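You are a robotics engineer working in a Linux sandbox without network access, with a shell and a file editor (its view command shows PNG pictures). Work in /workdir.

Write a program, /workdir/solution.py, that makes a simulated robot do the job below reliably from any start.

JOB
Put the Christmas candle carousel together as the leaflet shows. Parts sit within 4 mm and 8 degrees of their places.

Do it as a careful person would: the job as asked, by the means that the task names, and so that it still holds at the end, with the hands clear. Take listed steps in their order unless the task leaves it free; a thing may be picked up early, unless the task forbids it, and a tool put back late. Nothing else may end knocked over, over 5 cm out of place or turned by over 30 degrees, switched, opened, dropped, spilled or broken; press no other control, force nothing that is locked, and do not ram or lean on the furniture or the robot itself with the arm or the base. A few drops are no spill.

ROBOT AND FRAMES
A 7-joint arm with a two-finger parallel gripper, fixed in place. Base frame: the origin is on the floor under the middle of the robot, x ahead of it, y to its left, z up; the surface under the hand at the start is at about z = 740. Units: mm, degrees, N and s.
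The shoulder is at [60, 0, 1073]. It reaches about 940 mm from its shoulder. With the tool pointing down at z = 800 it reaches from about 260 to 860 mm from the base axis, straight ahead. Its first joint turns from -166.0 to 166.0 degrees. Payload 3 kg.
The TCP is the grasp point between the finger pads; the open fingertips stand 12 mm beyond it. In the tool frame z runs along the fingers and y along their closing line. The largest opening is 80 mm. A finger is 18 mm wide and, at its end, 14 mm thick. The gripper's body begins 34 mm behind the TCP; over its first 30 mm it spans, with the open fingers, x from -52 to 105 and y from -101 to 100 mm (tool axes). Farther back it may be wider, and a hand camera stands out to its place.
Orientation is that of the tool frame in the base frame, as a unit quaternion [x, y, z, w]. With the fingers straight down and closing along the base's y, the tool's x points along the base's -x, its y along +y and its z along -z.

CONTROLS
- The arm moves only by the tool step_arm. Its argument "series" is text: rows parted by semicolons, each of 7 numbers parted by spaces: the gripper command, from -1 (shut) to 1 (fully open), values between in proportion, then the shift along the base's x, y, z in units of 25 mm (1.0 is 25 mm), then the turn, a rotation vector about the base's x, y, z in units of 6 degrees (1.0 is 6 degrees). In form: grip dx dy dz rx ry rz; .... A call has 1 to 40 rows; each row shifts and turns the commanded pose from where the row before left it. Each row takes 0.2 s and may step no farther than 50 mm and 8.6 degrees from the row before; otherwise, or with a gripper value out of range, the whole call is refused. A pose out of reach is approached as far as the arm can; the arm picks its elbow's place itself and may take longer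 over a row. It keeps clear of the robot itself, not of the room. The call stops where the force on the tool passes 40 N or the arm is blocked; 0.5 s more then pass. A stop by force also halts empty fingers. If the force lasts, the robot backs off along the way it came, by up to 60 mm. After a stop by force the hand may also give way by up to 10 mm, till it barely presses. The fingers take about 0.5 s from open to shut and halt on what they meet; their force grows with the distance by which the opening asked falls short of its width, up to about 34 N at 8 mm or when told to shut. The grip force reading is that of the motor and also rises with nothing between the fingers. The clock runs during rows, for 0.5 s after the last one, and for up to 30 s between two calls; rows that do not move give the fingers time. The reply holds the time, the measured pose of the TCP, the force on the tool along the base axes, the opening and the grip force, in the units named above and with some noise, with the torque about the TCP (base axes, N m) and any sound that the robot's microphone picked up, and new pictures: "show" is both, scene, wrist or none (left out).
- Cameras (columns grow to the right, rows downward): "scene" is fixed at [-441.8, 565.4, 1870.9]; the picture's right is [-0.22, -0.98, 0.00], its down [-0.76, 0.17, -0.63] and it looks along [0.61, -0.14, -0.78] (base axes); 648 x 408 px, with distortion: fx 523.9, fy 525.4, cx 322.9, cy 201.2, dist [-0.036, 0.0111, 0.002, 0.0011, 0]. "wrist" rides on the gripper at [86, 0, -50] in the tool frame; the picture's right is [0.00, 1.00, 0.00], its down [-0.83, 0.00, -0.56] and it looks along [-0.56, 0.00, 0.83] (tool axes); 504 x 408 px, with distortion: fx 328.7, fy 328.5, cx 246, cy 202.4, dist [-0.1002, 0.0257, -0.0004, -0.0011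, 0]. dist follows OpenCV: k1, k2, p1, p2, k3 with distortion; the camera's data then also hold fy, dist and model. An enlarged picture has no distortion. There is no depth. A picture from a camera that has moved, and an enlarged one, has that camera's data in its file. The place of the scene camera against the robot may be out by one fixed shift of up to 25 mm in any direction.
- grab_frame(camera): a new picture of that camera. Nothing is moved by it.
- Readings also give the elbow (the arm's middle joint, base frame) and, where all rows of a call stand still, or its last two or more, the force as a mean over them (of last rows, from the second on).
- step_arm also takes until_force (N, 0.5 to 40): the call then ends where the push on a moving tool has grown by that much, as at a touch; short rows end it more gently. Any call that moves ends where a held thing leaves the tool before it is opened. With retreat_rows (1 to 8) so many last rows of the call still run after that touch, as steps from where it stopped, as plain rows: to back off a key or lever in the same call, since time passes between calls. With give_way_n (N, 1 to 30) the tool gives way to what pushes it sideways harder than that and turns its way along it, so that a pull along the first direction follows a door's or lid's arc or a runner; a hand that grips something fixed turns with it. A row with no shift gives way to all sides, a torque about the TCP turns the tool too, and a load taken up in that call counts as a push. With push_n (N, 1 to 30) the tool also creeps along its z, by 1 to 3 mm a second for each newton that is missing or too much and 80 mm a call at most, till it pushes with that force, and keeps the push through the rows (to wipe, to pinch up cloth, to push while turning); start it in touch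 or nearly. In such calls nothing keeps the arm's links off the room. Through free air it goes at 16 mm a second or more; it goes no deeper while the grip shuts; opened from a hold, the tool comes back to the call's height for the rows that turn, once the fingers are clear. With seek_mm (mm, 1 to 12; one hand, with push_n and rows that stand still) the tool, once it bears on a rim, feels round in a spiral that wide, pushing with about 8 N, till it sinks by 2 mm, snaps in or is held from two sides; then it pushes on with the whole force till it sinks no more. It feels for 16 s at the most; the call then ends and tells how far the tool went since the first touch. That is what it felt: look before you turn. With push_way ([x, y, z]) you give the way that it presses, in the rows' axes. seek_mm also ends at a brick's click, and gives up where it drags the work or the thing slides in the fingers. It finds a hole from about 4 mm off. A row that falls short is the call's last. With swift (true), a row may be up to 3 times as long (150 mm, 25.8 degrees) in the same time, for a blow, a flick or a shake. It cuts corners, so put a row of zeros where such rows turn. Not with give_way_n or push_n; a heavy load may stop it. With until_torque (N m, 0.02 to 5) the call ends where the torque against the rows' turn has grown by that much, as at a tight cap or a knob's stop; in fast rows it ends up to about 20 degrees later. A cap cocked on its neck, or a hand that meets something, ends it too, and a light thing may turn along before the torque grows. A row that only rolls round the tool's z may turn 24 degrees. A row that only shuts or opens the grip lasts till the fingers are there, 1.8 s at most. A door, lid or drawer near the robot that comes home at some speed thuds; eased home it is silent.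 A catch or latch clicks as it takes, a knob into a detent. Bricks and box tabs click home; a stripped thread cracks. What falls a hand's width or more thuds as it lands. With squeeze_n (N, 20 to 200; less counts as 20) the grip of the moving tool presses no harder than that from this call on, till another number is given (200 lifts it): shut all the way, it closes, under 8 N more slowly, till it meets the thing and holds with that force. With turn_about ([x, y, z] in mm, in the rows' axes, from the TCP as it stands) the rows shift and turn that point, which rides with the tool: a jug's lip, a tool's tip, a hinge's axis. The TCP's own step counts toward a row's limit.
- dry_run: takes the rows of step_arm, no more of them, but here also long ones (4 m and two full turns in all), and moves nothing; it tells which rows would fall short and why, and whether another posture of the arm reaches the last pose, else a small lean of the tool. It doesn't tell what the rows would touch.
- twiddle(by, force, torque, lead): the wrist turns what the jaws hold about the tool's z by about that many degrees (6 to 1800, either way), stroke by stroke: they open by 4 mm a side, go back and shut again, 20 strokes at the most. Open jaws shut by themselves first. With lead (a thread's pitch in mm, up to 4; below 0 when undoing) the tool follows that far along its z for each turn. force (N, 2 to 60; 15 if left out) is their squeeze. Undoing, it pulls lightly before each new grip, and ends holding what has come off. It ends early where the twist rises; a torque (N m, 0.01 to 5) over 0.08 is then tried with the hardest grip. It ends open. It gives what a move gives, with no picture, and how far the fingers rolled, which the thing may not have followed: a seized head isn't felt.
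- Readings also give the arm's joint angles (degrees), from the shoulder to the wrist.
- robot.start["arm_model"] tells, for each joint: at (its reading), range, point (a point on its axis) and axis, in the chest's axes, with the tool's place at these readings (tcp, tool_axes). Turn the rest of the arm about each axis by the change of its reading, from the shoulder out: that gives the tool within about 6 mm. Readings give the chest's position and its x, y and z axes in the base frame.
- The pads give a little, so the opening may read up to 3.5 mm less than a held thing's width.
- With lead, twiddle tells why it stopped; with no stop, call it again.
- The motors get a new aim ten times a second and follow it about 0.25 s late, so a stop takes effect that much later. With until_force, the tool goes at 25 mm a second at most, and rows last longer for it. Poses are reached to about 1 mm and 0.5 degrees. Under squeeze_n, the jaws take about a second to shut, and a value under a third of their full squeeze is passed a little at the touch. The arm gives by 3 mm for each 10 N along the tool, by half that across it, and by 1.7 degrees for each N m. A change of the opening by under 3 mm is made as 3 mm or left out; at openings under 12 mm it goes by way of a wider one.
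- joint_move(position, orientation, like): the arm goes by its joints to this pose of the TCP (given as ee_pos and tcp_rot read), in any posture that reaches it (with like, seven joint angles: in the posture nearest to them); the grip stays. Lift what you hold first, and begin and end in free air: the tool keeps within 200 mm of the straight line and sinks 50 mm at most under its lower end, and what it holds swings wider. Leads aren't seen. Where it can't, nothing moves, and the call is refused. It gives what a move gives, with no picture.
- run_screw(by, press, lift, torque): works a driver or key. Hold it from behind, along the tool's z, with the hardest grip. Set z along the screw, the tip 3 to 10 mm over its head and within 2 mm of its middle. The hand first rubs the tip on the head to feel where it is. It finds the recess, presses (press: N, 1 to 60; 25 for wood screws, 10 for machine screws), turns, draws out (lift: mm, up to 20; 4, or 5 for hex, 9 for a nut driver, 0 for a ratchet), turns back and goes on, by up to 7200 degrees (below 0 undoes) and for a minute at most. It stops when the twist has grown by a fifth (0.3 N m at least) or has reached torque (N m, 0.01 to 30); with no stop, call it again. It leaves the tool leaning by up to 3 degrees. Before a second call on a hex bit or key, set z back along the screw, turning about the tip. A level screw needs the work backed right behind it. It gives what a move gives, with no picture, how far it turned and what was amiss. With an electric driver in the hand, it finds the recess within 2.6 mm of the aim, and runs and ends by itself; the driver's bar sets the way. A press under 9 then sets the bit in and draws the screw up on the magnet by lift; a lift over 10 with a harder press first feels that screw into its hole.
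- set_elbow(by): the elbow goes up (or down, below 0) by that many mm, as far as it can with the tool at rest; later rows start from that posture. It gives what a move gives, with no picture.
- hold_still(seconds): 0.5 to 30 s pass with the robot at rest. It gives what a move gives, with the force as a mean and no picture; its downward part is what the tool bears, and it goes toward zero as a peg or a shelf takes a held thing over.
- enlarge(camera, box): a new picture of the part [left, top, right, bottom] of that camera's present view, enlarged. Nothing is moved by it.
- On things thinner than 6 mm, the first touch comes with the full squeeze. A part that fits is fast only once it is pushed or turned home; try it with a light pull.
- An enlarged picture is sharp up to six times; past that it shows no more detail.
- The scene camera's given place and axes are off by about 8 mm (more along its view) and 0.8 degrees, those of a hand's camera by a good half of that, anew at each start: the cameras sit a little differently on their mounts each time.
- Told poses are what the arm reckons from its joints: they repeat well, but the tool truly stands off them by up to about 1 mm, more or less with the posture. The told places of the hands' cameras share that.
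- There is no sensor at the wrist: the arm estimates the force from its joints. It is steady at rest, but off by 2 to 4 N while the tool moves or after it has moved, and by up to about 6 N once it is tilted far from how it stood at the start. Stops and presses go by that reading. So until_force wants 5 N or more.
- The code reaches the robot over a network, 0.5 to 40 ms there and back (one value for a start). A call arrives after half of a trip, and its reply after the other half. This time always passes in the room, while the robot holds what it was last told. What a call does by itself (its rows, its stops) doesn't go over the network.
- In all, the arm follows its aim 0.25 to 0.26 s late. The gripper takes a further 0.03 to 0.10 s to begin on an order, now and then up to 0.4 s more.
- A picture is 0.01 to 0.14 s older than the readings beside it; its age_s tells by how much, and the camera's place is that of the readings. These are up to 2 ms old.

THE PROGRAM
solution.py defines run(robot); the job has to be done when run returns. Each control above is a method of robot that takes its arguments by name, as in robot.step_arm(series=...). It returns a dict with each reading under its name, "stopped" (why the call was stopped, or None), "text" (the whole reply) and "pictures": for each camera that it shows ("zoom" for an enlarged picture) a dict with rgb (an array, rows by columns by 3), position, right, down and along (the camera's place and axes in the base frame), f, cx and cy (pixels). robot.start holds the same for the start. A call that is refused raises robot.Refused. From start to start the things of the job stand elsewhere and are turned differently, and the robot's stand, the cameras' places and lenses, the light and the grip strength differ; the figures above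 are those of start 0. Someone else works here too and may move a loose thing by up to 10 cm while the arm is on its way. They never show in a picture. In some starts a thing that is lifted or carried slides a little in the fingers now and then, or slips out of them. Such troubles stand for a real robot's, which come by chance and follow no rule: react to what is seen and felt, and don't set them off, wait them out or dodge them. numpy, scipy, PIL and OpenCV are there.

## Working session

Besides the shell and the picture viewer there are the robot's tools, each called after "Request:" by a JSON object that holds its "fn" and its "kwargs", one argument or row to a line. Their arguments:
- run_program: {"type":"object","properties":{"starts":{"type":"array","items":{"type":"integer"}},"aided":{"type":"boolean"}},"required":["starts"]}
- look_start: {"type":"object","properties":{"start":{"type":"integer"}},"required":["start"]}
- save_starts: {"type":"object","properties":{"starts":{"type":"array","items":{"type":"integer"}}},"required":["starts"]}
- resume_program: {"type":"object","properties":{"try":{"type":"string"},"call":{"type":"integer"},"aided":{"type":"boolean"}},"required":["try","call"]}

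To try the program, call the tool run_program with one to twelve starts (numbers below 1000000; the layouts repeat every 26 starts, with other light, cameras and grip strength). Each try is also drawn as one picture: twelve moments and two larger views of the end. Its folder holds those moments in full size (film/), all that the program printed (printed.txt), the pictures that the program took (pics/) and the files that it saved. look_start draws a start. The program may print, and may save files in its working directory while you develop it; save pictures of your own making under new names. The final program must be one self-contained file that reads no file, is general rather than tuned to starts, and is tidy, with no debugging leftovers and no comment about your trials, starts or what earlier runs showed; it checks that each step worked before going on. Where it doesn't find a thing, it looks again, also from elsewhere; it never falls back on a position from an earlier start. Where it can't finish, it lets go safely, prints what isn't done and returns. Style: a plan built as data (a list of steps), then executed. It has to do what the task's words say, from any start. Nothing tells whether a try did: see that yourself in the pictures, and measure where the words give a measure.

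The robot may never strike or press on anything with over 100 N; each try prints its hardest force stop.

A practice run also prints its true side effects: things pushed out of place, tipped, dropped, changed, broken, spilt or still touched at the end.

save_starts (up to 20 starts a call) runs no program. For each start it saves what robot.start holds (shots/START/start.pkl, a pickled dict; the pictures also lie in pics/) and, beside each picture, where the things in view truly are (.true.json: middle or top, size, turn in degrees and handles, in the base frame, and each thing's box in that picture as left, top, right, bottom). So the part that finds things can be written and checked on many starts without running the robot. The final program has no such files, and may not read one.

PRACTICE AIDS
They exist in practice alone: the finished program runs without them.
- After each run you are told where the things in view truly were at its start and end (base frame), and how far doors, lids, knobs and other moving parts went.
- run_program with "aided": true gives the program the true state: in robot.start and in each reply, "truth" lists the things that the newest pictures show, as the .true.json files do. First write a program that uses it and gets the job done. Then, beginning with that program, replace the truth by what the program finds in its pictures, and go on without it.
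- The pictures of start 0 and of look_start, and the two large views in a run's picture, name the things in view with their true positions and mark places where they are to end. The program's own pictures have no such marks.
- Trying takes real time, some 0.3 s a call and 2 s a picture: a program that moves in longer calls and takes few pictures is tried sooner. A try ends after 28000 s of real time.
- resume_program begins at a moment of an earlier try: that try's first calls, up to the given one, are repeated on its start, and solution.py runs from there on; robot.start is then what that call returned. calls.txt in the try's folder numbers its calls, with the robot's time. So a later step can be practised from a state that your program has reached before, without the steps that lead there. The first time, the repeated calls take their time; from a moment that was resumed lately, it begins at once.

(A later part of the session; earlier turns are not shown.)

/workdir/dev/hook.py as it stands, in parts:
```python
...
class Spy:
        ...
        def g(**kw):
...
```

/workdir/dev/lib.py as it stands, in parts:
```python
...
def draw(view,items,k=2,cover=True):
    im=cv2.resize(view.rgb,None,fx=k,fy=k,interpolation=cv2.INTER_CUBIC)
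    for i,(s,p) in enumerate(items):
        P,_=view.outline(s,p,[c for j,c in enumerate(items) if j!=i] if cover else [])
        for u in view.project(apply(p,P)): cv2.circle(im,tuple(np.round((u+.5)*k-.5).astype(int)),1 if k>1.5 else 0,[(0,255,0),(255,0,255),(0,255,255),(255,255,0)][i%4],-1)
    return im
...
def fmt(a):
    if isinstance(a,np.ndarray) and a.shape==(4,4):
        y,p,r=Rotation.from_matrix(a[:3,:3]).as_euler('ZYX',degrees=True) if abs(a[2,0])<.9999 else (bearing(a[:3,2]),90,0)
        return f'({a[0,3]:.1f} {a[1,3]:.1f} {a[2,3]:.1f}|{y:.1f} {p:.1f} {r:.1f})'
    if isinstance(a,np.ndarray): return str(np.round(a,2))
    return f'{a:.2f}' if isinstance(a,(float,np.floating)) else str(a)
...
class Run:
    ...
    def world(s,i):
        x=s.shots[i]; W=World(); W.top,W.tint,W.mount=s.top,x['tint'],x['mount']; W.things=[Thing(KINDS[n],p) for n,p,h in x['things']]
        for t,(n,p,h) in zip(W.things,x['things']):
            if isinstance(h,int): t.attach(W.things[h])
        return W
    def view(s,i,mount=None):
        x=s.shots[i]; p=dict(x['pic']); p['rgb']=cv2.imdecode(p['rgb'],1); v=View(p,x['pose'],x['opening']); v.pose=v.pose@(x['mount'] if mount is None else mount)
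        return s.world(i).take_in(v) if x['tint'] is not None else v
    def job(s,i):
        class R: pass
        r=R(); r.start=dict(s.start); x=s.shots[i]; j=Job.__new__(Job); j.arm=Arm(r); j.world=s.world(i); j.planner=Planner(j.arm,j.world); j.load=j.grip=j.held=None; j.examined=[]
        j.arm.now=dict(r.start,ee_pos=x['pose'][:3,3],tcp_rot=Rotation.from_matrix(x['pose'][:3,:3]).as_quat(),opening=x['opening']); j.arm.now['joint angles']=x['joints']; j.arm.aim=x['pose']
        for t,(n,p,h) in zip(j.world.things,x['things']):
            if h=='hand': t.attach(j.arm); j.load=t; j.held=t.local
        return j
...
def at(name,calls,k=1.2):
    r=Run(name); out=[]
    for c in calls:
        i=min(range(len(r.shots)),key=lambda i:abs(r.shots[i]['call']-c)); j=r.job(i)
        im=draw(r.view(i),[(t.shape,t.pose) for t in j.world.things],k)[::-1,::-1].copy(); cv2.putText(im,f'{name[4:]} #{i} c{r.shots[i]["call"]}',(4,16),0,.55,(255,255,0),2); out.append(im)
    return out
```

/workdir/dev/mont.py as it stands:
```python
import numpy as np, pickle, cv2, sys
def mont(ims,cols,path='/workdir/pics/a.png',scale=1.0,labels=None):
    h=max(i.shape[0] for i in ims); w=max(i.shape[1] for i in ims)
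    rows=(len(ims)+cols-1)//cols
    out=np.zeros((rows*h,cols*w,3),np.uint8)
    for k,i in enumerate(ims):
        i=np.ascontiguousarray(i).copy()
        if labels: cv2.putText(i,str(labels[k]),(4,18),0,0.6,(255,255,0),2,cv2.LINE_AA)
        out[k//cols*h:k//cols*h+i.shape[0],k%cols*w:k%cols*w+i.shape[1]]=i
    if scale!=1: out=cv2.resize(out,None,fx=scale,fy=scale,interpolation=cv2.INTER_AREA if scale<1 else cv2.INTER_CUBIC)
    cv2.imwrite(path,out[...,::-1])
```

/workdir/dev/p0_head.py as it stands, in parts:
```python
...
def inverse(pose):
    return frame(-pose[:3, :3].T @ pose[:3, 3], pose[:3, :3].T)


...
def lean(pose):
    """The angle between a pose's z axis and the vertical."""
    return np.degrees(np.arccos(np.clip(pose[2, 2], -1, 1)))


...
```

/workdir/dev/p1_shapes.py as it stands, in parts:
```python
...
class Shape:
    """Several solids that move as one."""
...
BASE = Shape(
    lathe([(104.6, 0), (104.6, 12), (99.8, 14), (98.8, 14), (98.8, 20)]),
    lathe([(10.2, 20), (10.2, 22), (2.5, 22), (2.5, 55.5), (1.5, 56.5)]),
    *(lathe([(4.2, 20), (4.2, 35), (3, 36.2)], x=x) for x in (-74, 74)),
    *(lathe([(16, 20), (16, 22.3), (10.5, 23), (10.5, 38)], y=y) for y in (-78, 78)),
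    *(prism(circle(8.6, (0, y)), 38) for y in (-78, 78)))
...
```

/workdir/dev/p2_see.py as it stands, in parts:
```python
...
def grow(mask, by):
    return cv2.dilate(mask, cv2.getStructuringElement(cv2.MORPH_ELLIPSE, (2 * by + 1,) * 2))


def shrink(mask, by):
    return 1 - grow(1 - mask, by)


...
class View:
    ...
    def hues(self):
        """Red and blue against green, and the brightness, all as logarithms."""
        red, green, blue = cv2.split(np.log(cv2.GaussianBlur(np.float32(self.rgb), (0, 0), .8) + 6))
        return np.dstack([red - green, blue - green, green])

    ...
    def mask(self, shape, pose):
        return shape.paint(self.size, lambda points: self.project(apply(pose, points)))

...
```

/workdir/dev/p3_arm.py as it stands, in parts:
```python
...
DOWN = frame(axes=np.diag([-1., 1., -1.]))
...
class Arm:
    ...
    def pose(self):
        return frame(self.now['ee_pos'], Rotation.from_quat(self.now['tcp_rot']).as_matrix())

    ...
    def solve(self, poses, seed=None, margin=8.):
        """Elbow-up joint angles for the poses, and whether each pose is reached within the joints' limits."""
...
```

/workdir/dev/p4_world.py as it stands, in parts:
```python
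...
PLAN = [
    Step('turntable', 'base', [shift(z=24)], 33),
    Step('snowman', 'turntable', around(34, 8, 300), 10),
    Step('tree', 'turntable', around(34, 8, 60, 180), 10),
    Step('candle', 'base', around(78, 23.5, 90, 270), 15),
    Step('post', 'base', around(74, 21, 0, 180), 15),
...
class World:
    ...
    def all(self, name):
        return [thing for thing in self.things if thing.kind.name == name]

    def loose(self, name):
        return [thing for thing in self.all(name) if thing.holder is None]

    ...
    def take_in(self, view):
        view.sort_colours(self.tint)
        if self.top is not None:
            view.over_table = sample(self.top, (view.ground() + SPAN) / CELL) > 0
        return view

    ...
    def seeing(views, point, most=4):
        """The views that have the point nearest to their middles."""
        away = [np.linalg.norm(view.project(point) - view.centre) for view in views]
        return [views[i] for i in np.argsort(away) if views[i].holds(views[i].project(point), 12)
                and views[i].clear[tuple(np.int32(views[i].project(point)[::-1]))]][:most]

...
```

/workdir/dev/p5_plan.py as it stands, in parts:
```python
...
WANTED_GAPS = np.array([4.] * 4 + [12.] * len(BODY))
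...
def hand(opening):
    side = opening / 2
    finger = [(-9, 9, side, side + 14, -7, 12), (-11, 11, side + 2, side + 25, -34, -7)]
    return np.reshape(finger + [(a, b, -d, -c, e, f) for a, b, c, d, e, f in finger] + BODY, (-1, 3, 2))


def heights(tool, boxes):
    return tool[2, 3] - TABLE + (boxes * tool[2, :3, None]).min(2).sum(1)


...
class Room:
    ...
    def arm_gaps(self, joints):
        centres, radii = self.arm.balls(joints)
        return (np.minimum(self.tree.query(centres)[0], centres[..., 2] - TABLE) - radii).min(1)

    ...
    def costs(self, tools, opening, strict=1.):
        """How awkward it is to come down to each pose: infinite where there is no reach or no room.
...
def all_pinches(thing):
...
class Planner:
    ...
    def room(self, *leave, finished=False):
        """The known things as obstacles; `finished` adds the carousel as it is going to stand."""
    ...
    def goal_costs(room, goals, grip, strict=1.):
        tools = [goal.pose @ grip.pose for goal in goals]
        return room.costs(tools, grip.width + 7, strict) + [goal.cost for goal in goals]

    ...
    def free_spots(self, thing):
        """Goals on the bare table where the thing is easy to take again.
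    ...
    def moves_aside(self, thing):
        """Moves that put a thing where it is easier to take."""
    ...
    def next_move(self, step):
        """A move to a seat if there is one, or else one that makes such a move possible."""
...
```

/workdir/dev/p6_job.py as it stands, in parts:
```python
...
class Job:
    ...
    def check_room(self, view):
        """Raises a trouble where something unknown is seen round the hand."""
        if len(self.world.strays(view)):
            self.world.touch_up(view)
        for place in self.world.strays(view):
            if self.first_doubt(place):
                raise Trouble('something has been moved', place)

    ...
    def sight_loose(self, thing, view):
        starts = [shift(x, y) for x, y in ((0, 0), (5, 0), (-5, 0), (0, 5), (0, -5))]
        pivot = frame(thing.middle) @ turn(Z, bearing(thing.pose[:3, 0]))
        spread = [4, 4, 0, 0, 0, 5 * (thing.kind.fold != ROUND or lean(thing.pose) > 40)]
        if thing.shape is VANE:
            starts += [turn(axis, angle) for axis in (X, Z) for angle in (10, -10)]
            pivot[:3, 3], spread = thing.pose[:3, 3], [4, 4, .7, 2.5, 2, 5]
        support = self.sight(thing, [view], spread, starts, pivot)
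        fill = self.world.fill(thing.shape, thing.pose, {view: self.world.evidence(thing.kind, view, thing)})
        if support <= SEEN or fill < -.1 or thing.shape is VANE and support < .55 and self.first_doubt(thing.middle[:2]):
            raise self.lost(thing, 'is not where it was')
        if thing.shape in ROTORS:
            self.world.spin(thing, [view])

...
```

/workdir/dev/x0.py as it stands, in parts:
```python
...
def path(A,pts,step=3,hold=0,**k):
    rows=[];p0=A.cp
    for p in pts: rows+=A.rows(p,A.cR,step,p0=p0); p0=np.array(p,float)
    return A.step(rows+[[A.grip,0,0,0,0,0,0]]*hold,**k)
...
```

```bash
cd /workdir/dev; grep -n "bridge" /workdir/runs/025_start58/log.txt | head -5 | cut -c1-140; cat > t.py <<'E'
from lib import *
from collections import Counter
for name,i,step in (('025_start52',138,7),('025_start61',153,7)):
    r=Run(name); j=r.job(i+2); W=j.world; P=j.planner; st=PLAN[step]
    x,=W.loose('vane'); G=all_pinches(x); here=P.room(); there=P.room(x)
    ok=[g for g in G if here.costs([x.pose@g.pose],g.opening)[0]<np.inf]
    print(name,len(ok))
    goals=P.free_spots(x); land=goals[0].lands
    rel=[g for g in goals if g.lands is land]
    for go in rel:
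        best=max(ok,key=lambda g:(heights(go.pose@g.pose,hand(g.width+7))/WANTED_GAPS).min())
        h=heights(go.pose@best.pose,hand(best.width+7))
        print('  ',fmt(inverse(land)@go.pose@inverse(x.kind.rests[0])@x.kind.rests[0]),best.width,'lean',round(lean(go.pose@best.pose@DOWN)),np.round(h[[0,1,2,3,4,5,6]],1))
E
python3 t.py 2>&1 | cut -c1-200
```

```text
22:  45 find bridge (509.7 236.5 740.0|137.1 0.0 0.0) 0.94 1.06 3
319: 461 TROUBLE no bridge can be taken
324: 471 TROUBLE no bridge can be taken
329: 480 TROUBLE no bridge can be taken
334: 489 TROUBLE no bridge can be taken
025_start52 206
   (0.0 -0.3 0.0|0.0 0.0 0.0) 8.8 lean 94 [ -3.8  -9.4   1.1  -2.4 -30.4 -37.2 -45.7]
   (1.1 -6.5 0.0|0.8 0.0 -22.0) 8.8 lean 72 [ 7.2  9.4 11.6 15.8 -1.  -1.5  1.1]
   (2.3 -14.1 0.0|0.8 0.0 -22.0) 8.8 lean 72 [14.9 17.1 19.3 23.5  6.7  6.2  8.8]
   (3.6 -22.0 0.0|0.8 0.0 -22.0) 8.8 lean 72 [22.9 25.1 27.3 31.5 14.7 14.2 16.8]
   (4.9 -29.9 0.0|0.8 0.0 -22.0) 8.8 lean 72 [30.9 33.1 35.3 39.5 22.7 22.2 24.8]
   (1.3 -7.9 0.0|1.2 0.0 -28.0) 8.8 lean 66 [ 9.7 13.9 13.9 20.   6.9  8.  13.4]
   (2.6 -15.5 0.0|1.2 0.0 -28.0) 8.8 lean 66 [17.4 21.6 21.6 27.7 14.6 15.7 21.1]
   (3.9 -23.4 0.0|1.2 0.0 -28.0) 8.8 lean 66 [25.4 29.6 29.6 35.7 22.6 23.7 29.1]
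   (5.2 -31.3 0.0|1.2 0.0 -28.0) 8.8 lean 66 [33.4 37.6 37.6 43.7 30.6 31.7 37.1]
   (1.5 -9.1 0.0|1.4 0.0 -34.0) 8.8 lean 60 [11.9 18.  16.  24.  14.2 16.8 25. ]
   (2.8 -16.7 0.0|1.4 0.0 -34.0) 8.8 lean 60 [19.6 25.7 23.7 31.7 21.9 24.5 32.7]
   (4.1 -24.6 0.0|1.4 0.0 -34.0) 8.8 lean 60 [27.6 33.7 31.7 39.7 29.9 32.5 40.7]
   (5.4 -32.5 0.0|1.4 0.0 -34.0) 8.8 lean 60 [35.6 41.7 39.7 47.7 37.9 40.5 48.7]
025_start61 84
   (0.0 -0.3 0.0|0.0 0.0 0.0) 2.4 lean 125 [ -9.9 -27.3  -9.4 -26.5 -44.3 -64.  -90.2]
   (1.4 -8.6 0.0|20.8 0.0 90.0) 8.8 lean 92 [ -3.1  -5.7  -8.9 -14.  -36.6 -42.6 -49.9]
   (2.7 -16.2 0.0|20.8 0.0 90.0) 8.8 lean 92 [  4.6   2.   -1.2  -6.3 -28.9 -34.9 -42.2]
   (4.0 -24.1 0.0|20.8 0.0 90.0) 8.8 lean 92 [ 12.6  10.    6.8   1.7 -20.9 -26.9 -34.2]
   (5.3 -32.0 0.0|20.8 0.0 90.0) 8.8 lean 92 [ 20.6  18.   14.8   9.7 -12.9 -18.9 -26.2]
   (1.5 -8.9 0.0|19.8 0.0 96.0) 8.8 lean 86 [ -2.6  -2.9  -8.4 -11.2 -31.4 -35.4 -39.5]
   (2.7 -16.5 0.0|19.8 0.0 96.0) 8.8 lean 86 [  5.1   4.8  -0.7  -3.5 -23.7 -27.7 -31.8]
   (4.0 -24.4 0.0|19.8 0.0 96.0) 8.8 lean 86 [ 13.1  12.8   7.3   4.5 -15.7 -19.7 -23.8]
   (5.3 -32.3 0.0|19.8 0.0 96.0) 8.8 lean 86 [ 21.1  20.8  15.3  12.5  -7.7 -11.7 -15.8]
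   (1.5 -8.9 0.0|18.6 0.0 102.0) 8.8 lean 80 [ -2.9  -1.2  -8.5  -9.3 -26.4 -28.9 -30.1]
   (2.7 -16.5 0.0|18.6 0.0 102.0) 8.8 lean 80 [  4.8   6.5  -0.8  -1.6 -18.7 -21.2 -22.4]
   (4.0 -24.4 0.0|18.6 0.0 102.0) 8.8 lean 80 [ 12.8  14.5   7.2   6.4 -10.7 -13.2 -14.4]
   (5.3 -32.3 0.0|18.6 0.0 102.0) 8.8 lean 80 [20.8 22.5 15.2 14.4 -2.7 -5.2 -6.4]
```

```bash
cd /workdir/dev; cat > t.py <<'E'
from lib import *
r=Run('025_start52'); j=r.job(140); W=j.world; P=j.planner
x,=W.loose('vane'); G=all_pinches(x); here=P.room(); there=P.room(x)
ok=[g for g in G if here.costs([x.pose@g.pose],g.opening)[0]<np.inf]
goals=P.free_spots(x)
print(sorted({fmt(g.lands) for g in goals})[::6])
g=max(ok,key=lambda g:(heights(goals[-1].pose@g.pose,hand(g.width+7))/WANTED_GAPS).min())
print(fmt(x.pose@g.pose))
tools=np.array([go.pose@g.pose for go in goals]); some=[i for i,t in enumerate(tools) if (heights(t,hand(16))>=WANTED_GAPS/4).all()]
J,re=j.arm.solve(tools[some]); print(len(some),re.sum(),(there.arm_gaps(J)[re]>5).sum()); 
c=P.goal_costs(there,goals,g); print((c<np.inf).sum(),c.min())
t=time.time(); print(len(P.moves_aside(x)),time.time()-t)
try: print(P.next_move(PLAN[7]).cost)
except Trouble as e: print(e)
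print([(fmt(v.pose),v.holder is not None) for v in W.all('vane')])
r=Run('025_start58'); j=r.job(16); print([s['call'] for s in r.shots[:18]])
b,=j.world.all('bridge'); V=[r.view(i,r.shots[16]['mount']) for i in range(14)]; V=[j.world.take_in(v) for v in V]; near=j.world.seeing(V,b.middle)
mont([draw(v,[(b.shape,b.pose)],1)[::-1,::-1] for v in near],3)
E
python3 t.py 2>&1 | cut -c1-600; grep -n " find " /workdir/runs/025_start58/log.txt | head -32 | cut -c1-100
```

```text
['(618.7 -19.1 745.8|0.0 -9.4 -90.0)', '(652.9 21.3 745.8|-90.0 -9.4 -90.0)', '(672.0 17.9 745.8|-120.0 -9.4 -90.0)', '(689.2 -101.4 745.8|30.0 -9.4 -90.0)', '(704.0 -14.1 745.8|-120.0 -9.4 -90.0)', '(721.2 -133.4 745.8|30.0 -9.4 -90.0)', '(736.0 -46.1 745.8|-120.0 -9.4 -90.0)', '(757.3 -76.9 745.8|180.0 -9.4 -90.0)']
(749.5 -125.4 775.4|-159.7 -23.8 172.8)
0 0 0
0 inf
0 10.689069509506226
no vane can be taken
[('(507.3 359.2 903.1|14.8 1.1 1.8)', True), ('(471.7 368.8 902.8|134.7 1.8 -2.2)', True), ('(466.1 348.3 902.0|-165.3 4.1 -1.8)', True), ('(481.1 333.2 901.7|-105.2 4.9 0.4)', True), ('(737.4 -127.3 759.1|-72.6 6.6 151.9)', False), ('(501.7 338.6 902.2|-45.1 3.4 2.2)', True)]
[4, 7, 10, 13, 16, 19, 22, 25, 29, 32, 35, 38, 42, 45, 49, 56, 63, 66]
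9:  25 find base (340.8 409.0 740.0|129.3 0.0 0.0) 0.52 0.99 2
10:  25 find leaflet (475.3 627.3 740.0|-53.0 0.0 0.0) 0.92 1.30 2
11:  25 find turntable (248.7 672.7 740.0|11.9 0.0 0.0) 0.62 1.11 3
19:  45 find leaflet (476.5 627.7 740.0|-53.0 0.0 0.0) 0.85 1.24 3
20:  45 find vane rack (549.5 183.7 740.0|137.0 0.0 0.0) 0.83 1.31 3
21:  45 find post rack (93.9 601.6 740.0|132.0 0.0 0.0) 0.70 1.12 4
22:  45 find bridge (509.7 236.5 740.0|137.1 0.0 0.0) 0.94 1.06 3
23:  45 find turntable (249.8 673.6 740.0|60.8 0.0 0.0) 0.72 1.21 4
24:  45 find hub (393.7 157.6 740.0|-1.4 0.0 0.0) 0.61 1.06 4
25:  45 find candle (112.8 581.1 746.0|132.0 0.0 0.0) 0.66 1.23 4
26:  45 find candle (149.6 540.1 746.0|132.0 0.0 0.0) 0.66 1.22 4
27:  45 find post (38.3 663.5 758.5|132.0 0.0 0.0) 0.58 0.96 3
28:  45 find post (75.2 622.9 758.5|132.0 0.0 0.0) 0.57 0.74 4
29:  45 find tree (450.2 542.0 740.0|0.0 0.0 0.0) 0.67 1.04 4
30:  45 find tree (62.3 819.8 740.0|0.0 0.0 0.0) 0.70 1.02 2
31:  45 find snowman (504.9 -13.3 740.0|0.0 0.0 0.0) 0.64 1.05 2
32:  45 find vane (746.0 145.6 745.7|160.9 -9.4 -89.9) 0.73 1.21 2
33:  45 find vane (454.7 272.6 762.3|46.8 2.8 -0.1) 0.68 1.20 4
34:  45 find vane (654.9 424.8 745.6|12.7 -6.8 -79.9) 0.71 1.19 2
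35:  45 find vane (590.0 341.3 745.8|-43.3 -9.4 -90.0) 0.66 1.13 4
36:  45 find vane (521.1 106.9 745.6|-146.1 -9.5 -89.9) 0.66 1.08 3
37:  45 find vane (623.4 -11.5 757.3|-115.6 -5.8 -92.6) 0.69 1.10 1
50:  69 find vane (455.0 272.4 762.0|47.0 2.9 -0.1) 0.77 1.32 3
210: 317 find candle (114.2 580.8 744.9|135.6 1.9 -1.0) 0.74 1.31 3
299: 435 find post (37.7 663.7 758.5|131.9 0.0 0.0) 0.58 1.00 3
```

View /workdir/pics/a.png

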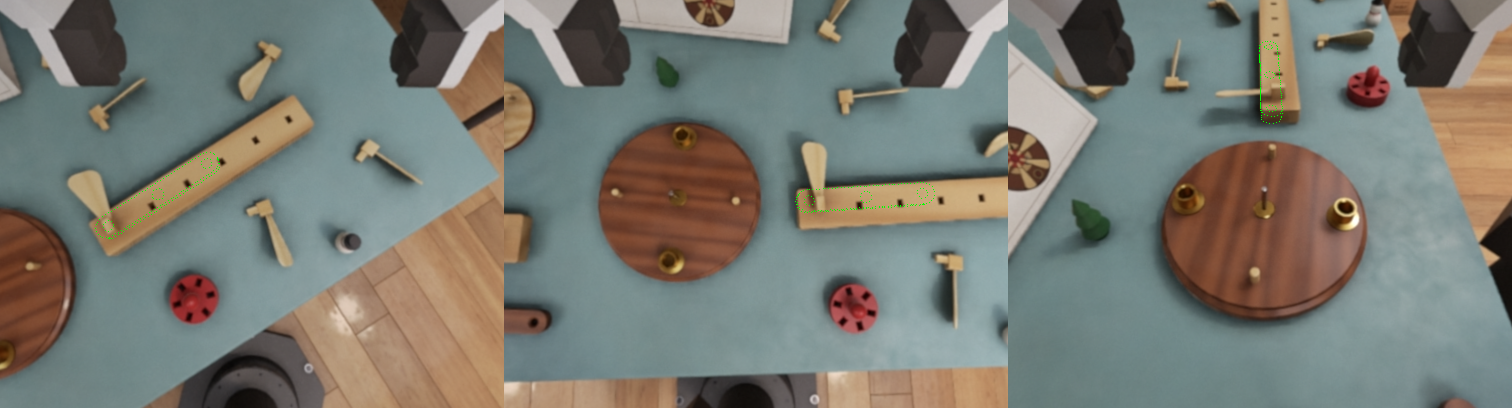

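```bash
cd /workdir/dev; for s in 54 55 56 62 63; do echo "== $s"; ./tr 025_start$s 40 | grep -v "slipped" | cut -c1-80 | sed 's/ is not where it was/ notwhere/; s/something has been moved/moved/; s/stopped in row.*//' | tr '\n' ';' | tr -s ' '; echo; done
```

```text
== 54
; 82 DROP snowman (512.0 172.8 809.6|15.1 1.2 0.4); 193 DROP candle (346.7 403.6 849.6|59.8 -0.0 -0.1); 244 DROP post (114.2 626.9 828.2|89.4 -0.3 0.9); 268 DROP post (116.2 626.4 828.1|89.7 0.1 0.4); 297 DROP post (350.7 510.4 811.4|89.6 0.1 0.2); 343 the bridge could not be gripped; 391 DROP hub (238.7 374.3 809.3|51.7 -0.8 0.1); 552 moved x2;
== 55
; 105 the vane could not be gripped x12; 332 DROP turntable (304.5 703.5 740.0|71.5 -0.1 -0.1); 446 DROP candle (229.5 529.3 746.0|71.6 0.0 0.0); 477 DROP candle (193.8 567.5 771.0|-18.4 0.0 0.0); 482 STOP joint_move the held thing left the tool; the commanded pose is now the; 482 SOUND heard: thud; 497 moved; 515 the candle could not be gripped; 548 STOP step_arm ; 566 STOP step_arm ; 566 SOUND heard: thud; 617 DROP post (154.4 610.3 969.6|86.7 0.0 0.4); 667 DROP post (155.7 610.3 970.5|86.7 -0.0 0.4); 712 DROP post (155.5 610.4 758.5|86.6 0.0 0.0); 821 STOP step_arm ;1073 STOP joint_move the held thing left the tool; the commanded pose is now the;
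== 56
; 103 the turntable notwhere; 126 DROP turntable (453.2 571.0 740.0|46.5 -0.1 0.0); 213 DROP tree (375.8 723.6 808.9|-30.1 -0.3 0.1); 499 DROP vane (572.7 186.9 815.8|41.0 -0.5 -28.0); 537 moved x2; 734 no vane can be taken x19; 915 STOP step_arm ; 917 the vane could not be gripped; 946 DROP vane (769.7 104.7 800.1|-141.9 -0.1 -28.0);
== 62
; 225 DROP candle (383.4 540.4 746.0|87.6 0.0 0.0); 228 STOP joint_move the held thing left the tool; the commanded pose is now the; 228 the arm was stopped on its way; 252 DROP candle (382.8 540.3 851.0|87.4 0.0 0.1); 360 DROP post (505.3 502.4 811.0|88.3 -0.3 -0.1); 417 DROP hub (556.1 449.4 946.8|13.5 0.3 -0.1); 638 moved;
== 63
; 185 DROP snowman (430.6 393.7 930.2|-14.6 -0.0 0.2); 322 DROP post (93.7 625.1 890.5|86.7 -0.2 -0.4); 399 DROP bridge (-16.2 655.4 809.7|90.2 0.0 0.0); 424 DROP bridge (-16.7 656.3 807.8|90.3 0.0 -0.2); 466 the hub notwhere; 487 DROP hub (494.3 231.8 764.7|-9.7 -0.6 0.6); 494 moved; 580 DROP vane (726.5 201.8 815.9|-132.4 -11.4 -89.4); 618 moved;
```

```bash
cd /workdir/dev; ./lg 025_start55 45 175 | grep -v "follow\|seat" | cut -c1-130 | head -24; ./lg 025_start54 325 360 | cut -c1-130; ./lg 025_start56 722 740 | cut -c1-130 | head -8; ./lg 025_start56 895 946 | grep -v "follow\|seat" | cut -c1-130; cat > t.py <<'E'
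from lib import *
ims=at('025_start55',[100,112,500,510],1)+at('025_start54',[338],1)+at('025_start56',[741,912,925],1)+at('025_start55',[570],1)
mont(ims,3)
E
python3 t.py
```

```text
#13   45 calibrate [ 3.9 -4.2 -1.1 -0.4  0.1  0. ] 0.72
  45 move vane 2.40 10.35 (707.4 201.4 745.4|105.3 -9.4 -90.0) tool (686.6 260.9 770.0|-69.7 0.0 167.4)
#14   49   sight vane (707.9 201.7 745.6|105.3 -9.1 -89.6) 0.80 291
  54   gripped 2.10 (687.2 261.8 774.7|-69.8 -0.2 167.7)
  58   sight vane (721.3 206.0 810.4|104.9 -9.0 -90.1) 0.15 264
  58   slid (1.2 -4.8 -7.0|3.1 -3.4 -14.5) 0.57
#15   63   sight vane (714.5 -50.0 790.2|-0.3 -9.2 -90.2) 0.49 298
  63   slid (0.9 5.0 2.7|-3.5 1.2 -0.8) 0.64
#16   68 move vane 2.40 9.95 (548.8 170.9 745.5|-46.9 -9.5 -90.0) tool (593.0 127.5 770.0|143.7 -10.6 151.9)
#17   73   sight vane (549.0 170.3 745.6|-46.6 -9.2 -90.2) 0.80 315
  78   gripped 2.10 (593.6 127.0 773.6|144.2 -10.6 151.8)
  82   sight vane (527.9 146.2 804.7|-46.0 -9.4 -89.9) 0.68 246
#18   88   sight vane (-45.2 650.2 790.4|89.9 -9.6 -89.3) 0.75 250
#19   93 move vane 8.80 16.05 (247.7 264.1 759.0|-4.1 6.4 152.0) tool (250.1 272.6 774.6|-84.7 -55.5 168.6)
#20  100   sight vane (247.9 264.5 759.1|-4.4 6.4 152.9) 0.68 190
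 103   gripped 0.00 (250.0 272.6 774.7|-84.8 -55.5 168.3)
 105 TROUBLE the vane could not be gripped
 116 move vane 8.80 16.78 (247.7 265.1 759.0|-4.7 6.4 152.0) tool (250.1 270.6 775.7|89.9 35.7 -172.1)
#24  120   sight vane (247.6 264.1 759.6|-4.5 6.9 151.9) 0.66 294
 123   gripped 0.00 (250.1 269.0 776.0|89.8 35.5 -172.2)
 125 TROUBLE the vane could not be gripped
 135 move vane 8.80 18.64 (247.6 265.0 759.0|-4.7 6.4 152.0) tool (250.3 278.1 774.1|89.9 35.7 -172.1)
#28  139   sight vane (247.6 264.0 759.6|-4.3 6.9 152.2) 0.63 305
 142   gripped 0.00 (250.1 276.4 774.0|90.2 35.7 -172.2)
 327   sight post (456.1 404.7 786.2|89.7 -0.0 0.0) 0.82 301
#68  327   sight base (404.0 456.8 740.1|134.6 0.0 0.0) 0.73 1018
 329   inserted 0.08 [0 0] [ 0.3 -1.6  0.5] (455.3 405.3 848.3|-90.5 -0.1 -179.6)
#69  334   sight base (403.7 457.0 740.1|134.7 0.0 0.0) 0.76 1252
 334   sight post (455.9 404.5 761.2|89.7 -0.3 0.1) 0.82 296
 334   seat 0.27 0.31
 334   seat 0.27 0.31
 334   seat 0.27 0.31
 334 move bridge 28 3.52 (94.9 470.1 740.0|136.2 0.0 0.0) tool (70.4 493.7 754.0|-43.8 0.0 180.0)
#70  340   sight bridge (95.9 470.5 740.0|136.0 0.0 0.0) 0.81 268
 342   stop in row 9:  [-0.6  0.5  1. ] [ 71.6 494.2 764.2]
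 343 TROUBLE the bridge could not be gripped
#71 #72 #73  353 follow (403.0 457.8 740.1|135.0 0.0 0.0) 0.81 878
 353 move bridge 28 3.65 (130.1 419.4 740.0|136.0 0.0 0.0) tool (105.6 443.0 755.6|-44.0 -12.0 180.0)
#74  357   sight bridge (130.9 419.1 740.0|136.0 0.0 0.0) 0.84 284
 360   gripped 27.70 (106.6 442.7 756.8|-43.9 -12.0 179.8)
 724   sight vane (507.8 396.3 952.5|133.8 -1.0 -1.7) 0.65 229
#134  727   sight vane (508.3 396.2 927.5|133.9 -0.6 -2.8) 0.67 230
#135  729   inserted 0.61 [0 0] [-1.9  0.3 -2.4] (506.9 397.6 934.6|134.1 -0.4 179.1)
#136  734   sight hub (523.2 381.0 884.8|12.1 -2.1 -0.1) 0.73 1073
 734   sight vane (508.2 396.8 903.0|132.4 3.5 -2.1) 0.66 206
 734   seat 0.83 2.42
 734   seat 0.83 2.42
 734   seat 0.83 2.42
 897 TROUBLE no vane can be taken
 906 move vane 32 14.11 (594.6 218.5 771.2|10.3 19.3 -64.3) tool (597.0 220.5 778.8|-178.8 -46.0 -180.0)
#194  912   sight vane (594.7 218.3 771.5|10.8 18.8 -64.4) 0.81 164
 915 STOP step_arm stopped in row 1: the held thing left the tool; the commanded pose is now the measured one [596.9 220.6 778.3]
 915   gripped 16.20 (596.9 220.6 778.3|-178.1 -45.8 179.9)
 917 TROUBLE the vane could not be gripped
 928 move vane 18 8.89 (600.2 225.2 770.0|-4.6 22.0 -51.6) tool (608.5 237.6 788.3|-94.6 0.0 173.0)
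#198  933   sight vane (600.4 224.9 770.5|-4.0 22.1 -52.8) 0.78 293
 936   gripped 17.50 (608.0 238.8 789.3|-93.6 -0.1 172.6)
 940   sight vane (609.5 223.0 838.1|-3.0 20.1 -52.4) 0.31 296
 940   slid (1.7 -5.0 -0.6|-11.8 -6.2 -10.9) 0.54
#199  946 DROP vane (769.7 104.7 800.1|-141.9 -0.1 -28.0)
```

View /workdir/pics/a.png

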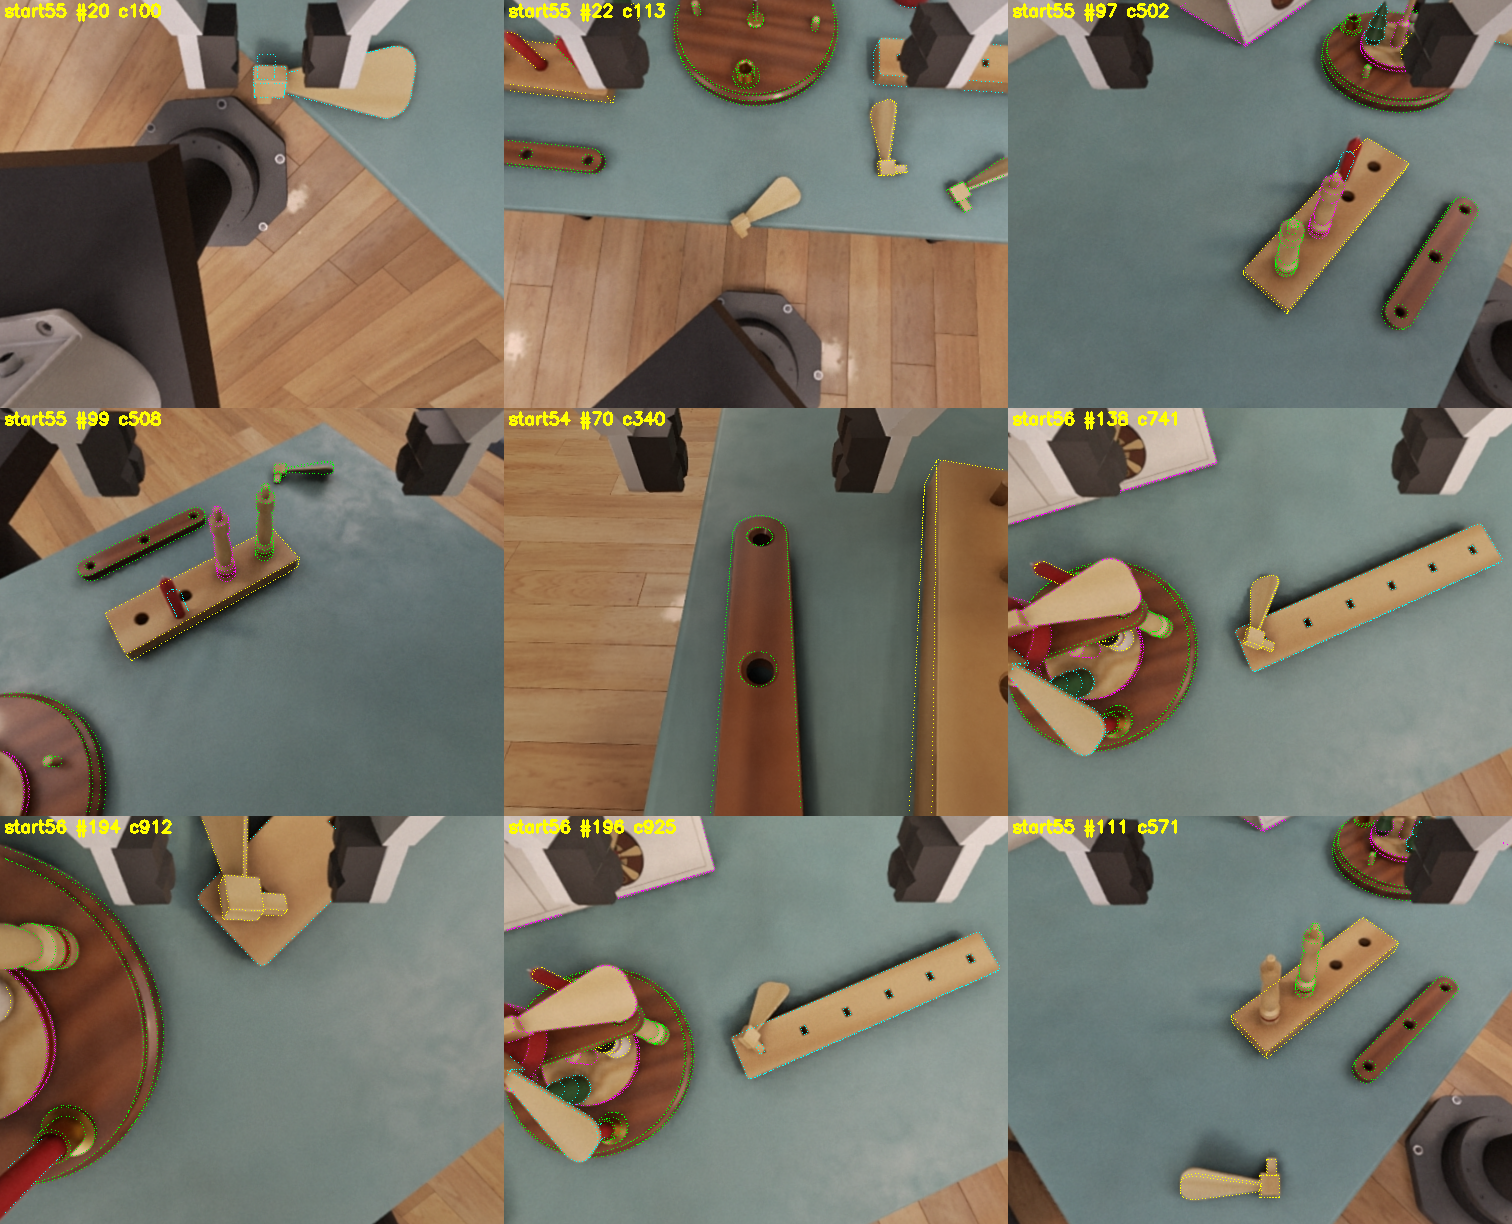

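```bash
cd /workdir/dev; cat > t.py <<'E'
from lib import *
import glob
for d in sorted(glob.glob('/workdir/runs/02[45]_start*'))[::2]:
    r=Run(os.path.basename(d)); W=r.world(15); b,=W.all('base'); out={k:[] for k in ('red','pale','grey','green','table','dark')}; H=[]
    for i in range(8,14):
        v=W.take_in(r.view(i,W.mount)); m=shrink(v.mask(BASE,b.pose),3)>0; m&=grow(v.mask(Shape(*BASE.solids[1:6]),b.pose),3)==0; m&=v.clear
        for k in out: out[k].append(v.colours[k][m].mean())
        H.append((v.hues()-W.tint)[m])
    H=np.vstack(H); print(d[-11:],{k:round(float(np.mean(x)),2) for k,x in out.items()},np.percentile(H,[5,50,95],axis=0).T.round(2).tolist())
r=Run('025_start53'); W=r.world(47); v=r.view(47); c=W.all('candle')[0]
for t in W.all('candle')+W.all('turntable')+W.all('snowman'):
    m=shrink(v.mask(t.shape,t.pose),1)>0; print(t.kind.name,np.percentile((v.hues()-W.tint)[m],[20,50,80],axis=0).T.round(2).tolist())
E
python3 t.py 2>&1 | cut -c1-250
```

```text
024_start26 {'red': 0.04, 'pale': 0.17, 'grey': 0.07, 'green': 0.0, 'table': 0.0, 'dark': 0.86} [[0.44, 0.63, 0.71], [-0.4, -0.29, -0.1], [-0.86, -0.56, -0.19]]
024_start31 {'red': 0.04, 'pale': 0.17, 'grey': 0.06, 'green': 0.0, 'table': 0.0, 'dark': 0.87} [[0.45, 0.64, 0.72], [-0.42, -0.31, -0.11], [-0.86, -0.57, -0.19]]
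024_start35 {'red': 0.02, 'pale': 0.2, 'grey': 0.05, 'green': 0.0, 'table': 0.0, 'dark': 0.89} [[0.45, 0.63, 0.69], [-0.39, -0.3, -0.12], [-0.84, -0.58, -0.22]]
024_start38 {'red': 0.01, 'pale': 0.2, 'grey': 0.08, 'green': 0.0, 'table': 0.0, 'dark': 0.87} [[0.43, 0.63, 0.7], [-0.42, -0.31, -0.11], [-0.86, -0.58, -0.18]]
024_start41 {'red': 0.04, 'pale': 0.18, 'grey': 0.05, 'green': 0.0, 'table': 0.0, 'dark': 0.88} [[0.45, 0.64, 0.71], [-0.41, -0.3, -0.11], [-0.86, -0.58, -0.19]]
024_start51 {'red': 0.04, 'pale': 0.16, 'grey': 0.03, 'green': 0.0, 'table': 0.0, 'dark': 0.9} [[0.46, 0.65, 0.72], [-0.42, -0.31, -0.12], [-0.9, -0.62, -0.24]]
025_start52 {'red': 0.03, 'pale': 0.18, 'grey': 0.07, 'green': 0.0, 'table': 0.0, 'dark': 0.86} [[0.43, 0.63, 0.71], [-0.4, -0.29, -0.1], [-0.85, -0.56, -0.15]]
025_start54 {'red': 0.02, 'pale': 0.19, 'grey': 0.06, 'green': 0.0, 'table': 0.0, 'dark': 0.89} [[0.44, 0.64, 0.71], [-0.42, -0.31, -0.11], [-0.86, -0.58, -0.2]]
025_start56 {'red': 0.02, 'pale': 0.18, 'grey': 0.08, 'green': 0.0, 'table': 0.0, 'dark': 0.86} [[0.43, 0.63, 0.7], [-0.41, -0.3, -0.1], [-0.83, -0.56, -0.16]]
025_start58 {'red': 0.05, 'pale': 0.17, 'grey': 0.02, 'green': 0.0, 'table': 0.0, 'dark': 0.9} [[0.47, 0.65, 0.71], [-0.4, -0.3, -0.11], [-0.86, -0.58, -0.2]]
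025_start60 {'red': 0.03, 'pale': 0.2, 'grey': 0.02, 'green': 0.0, 'table': 0.0, 'dark': 0.91} [[0.46, 0.64, 0.72], [-0.41, -0.3, -0.12], [-0.85, -0.56, -0.21]]
025_start62 {'red': 0.02, 'pale': 0.18, 'grey': 0.06, 'green': 0.0, 'table': 0.0, 'dark': 0.88} [[0.44, 0.64, 0.72], [-0.42, -0.31, -0.11], [-0.9, -0.6, -0.2]]
candle [[1.18, 1.51, 1.63], [-0.17, -0.05, -0.01], [-1.49, -1.31, -1.05]]
turntable [[0.26, 0.36, 0.41], [-0.43, -0.37, -0.32], [-0.56, -0.09, 0.1]]
snowman [[0.26, 0.29, 0.34], [-0.13, -0.05, -0.03], [-1.15, -1.0, 0.12]]
```

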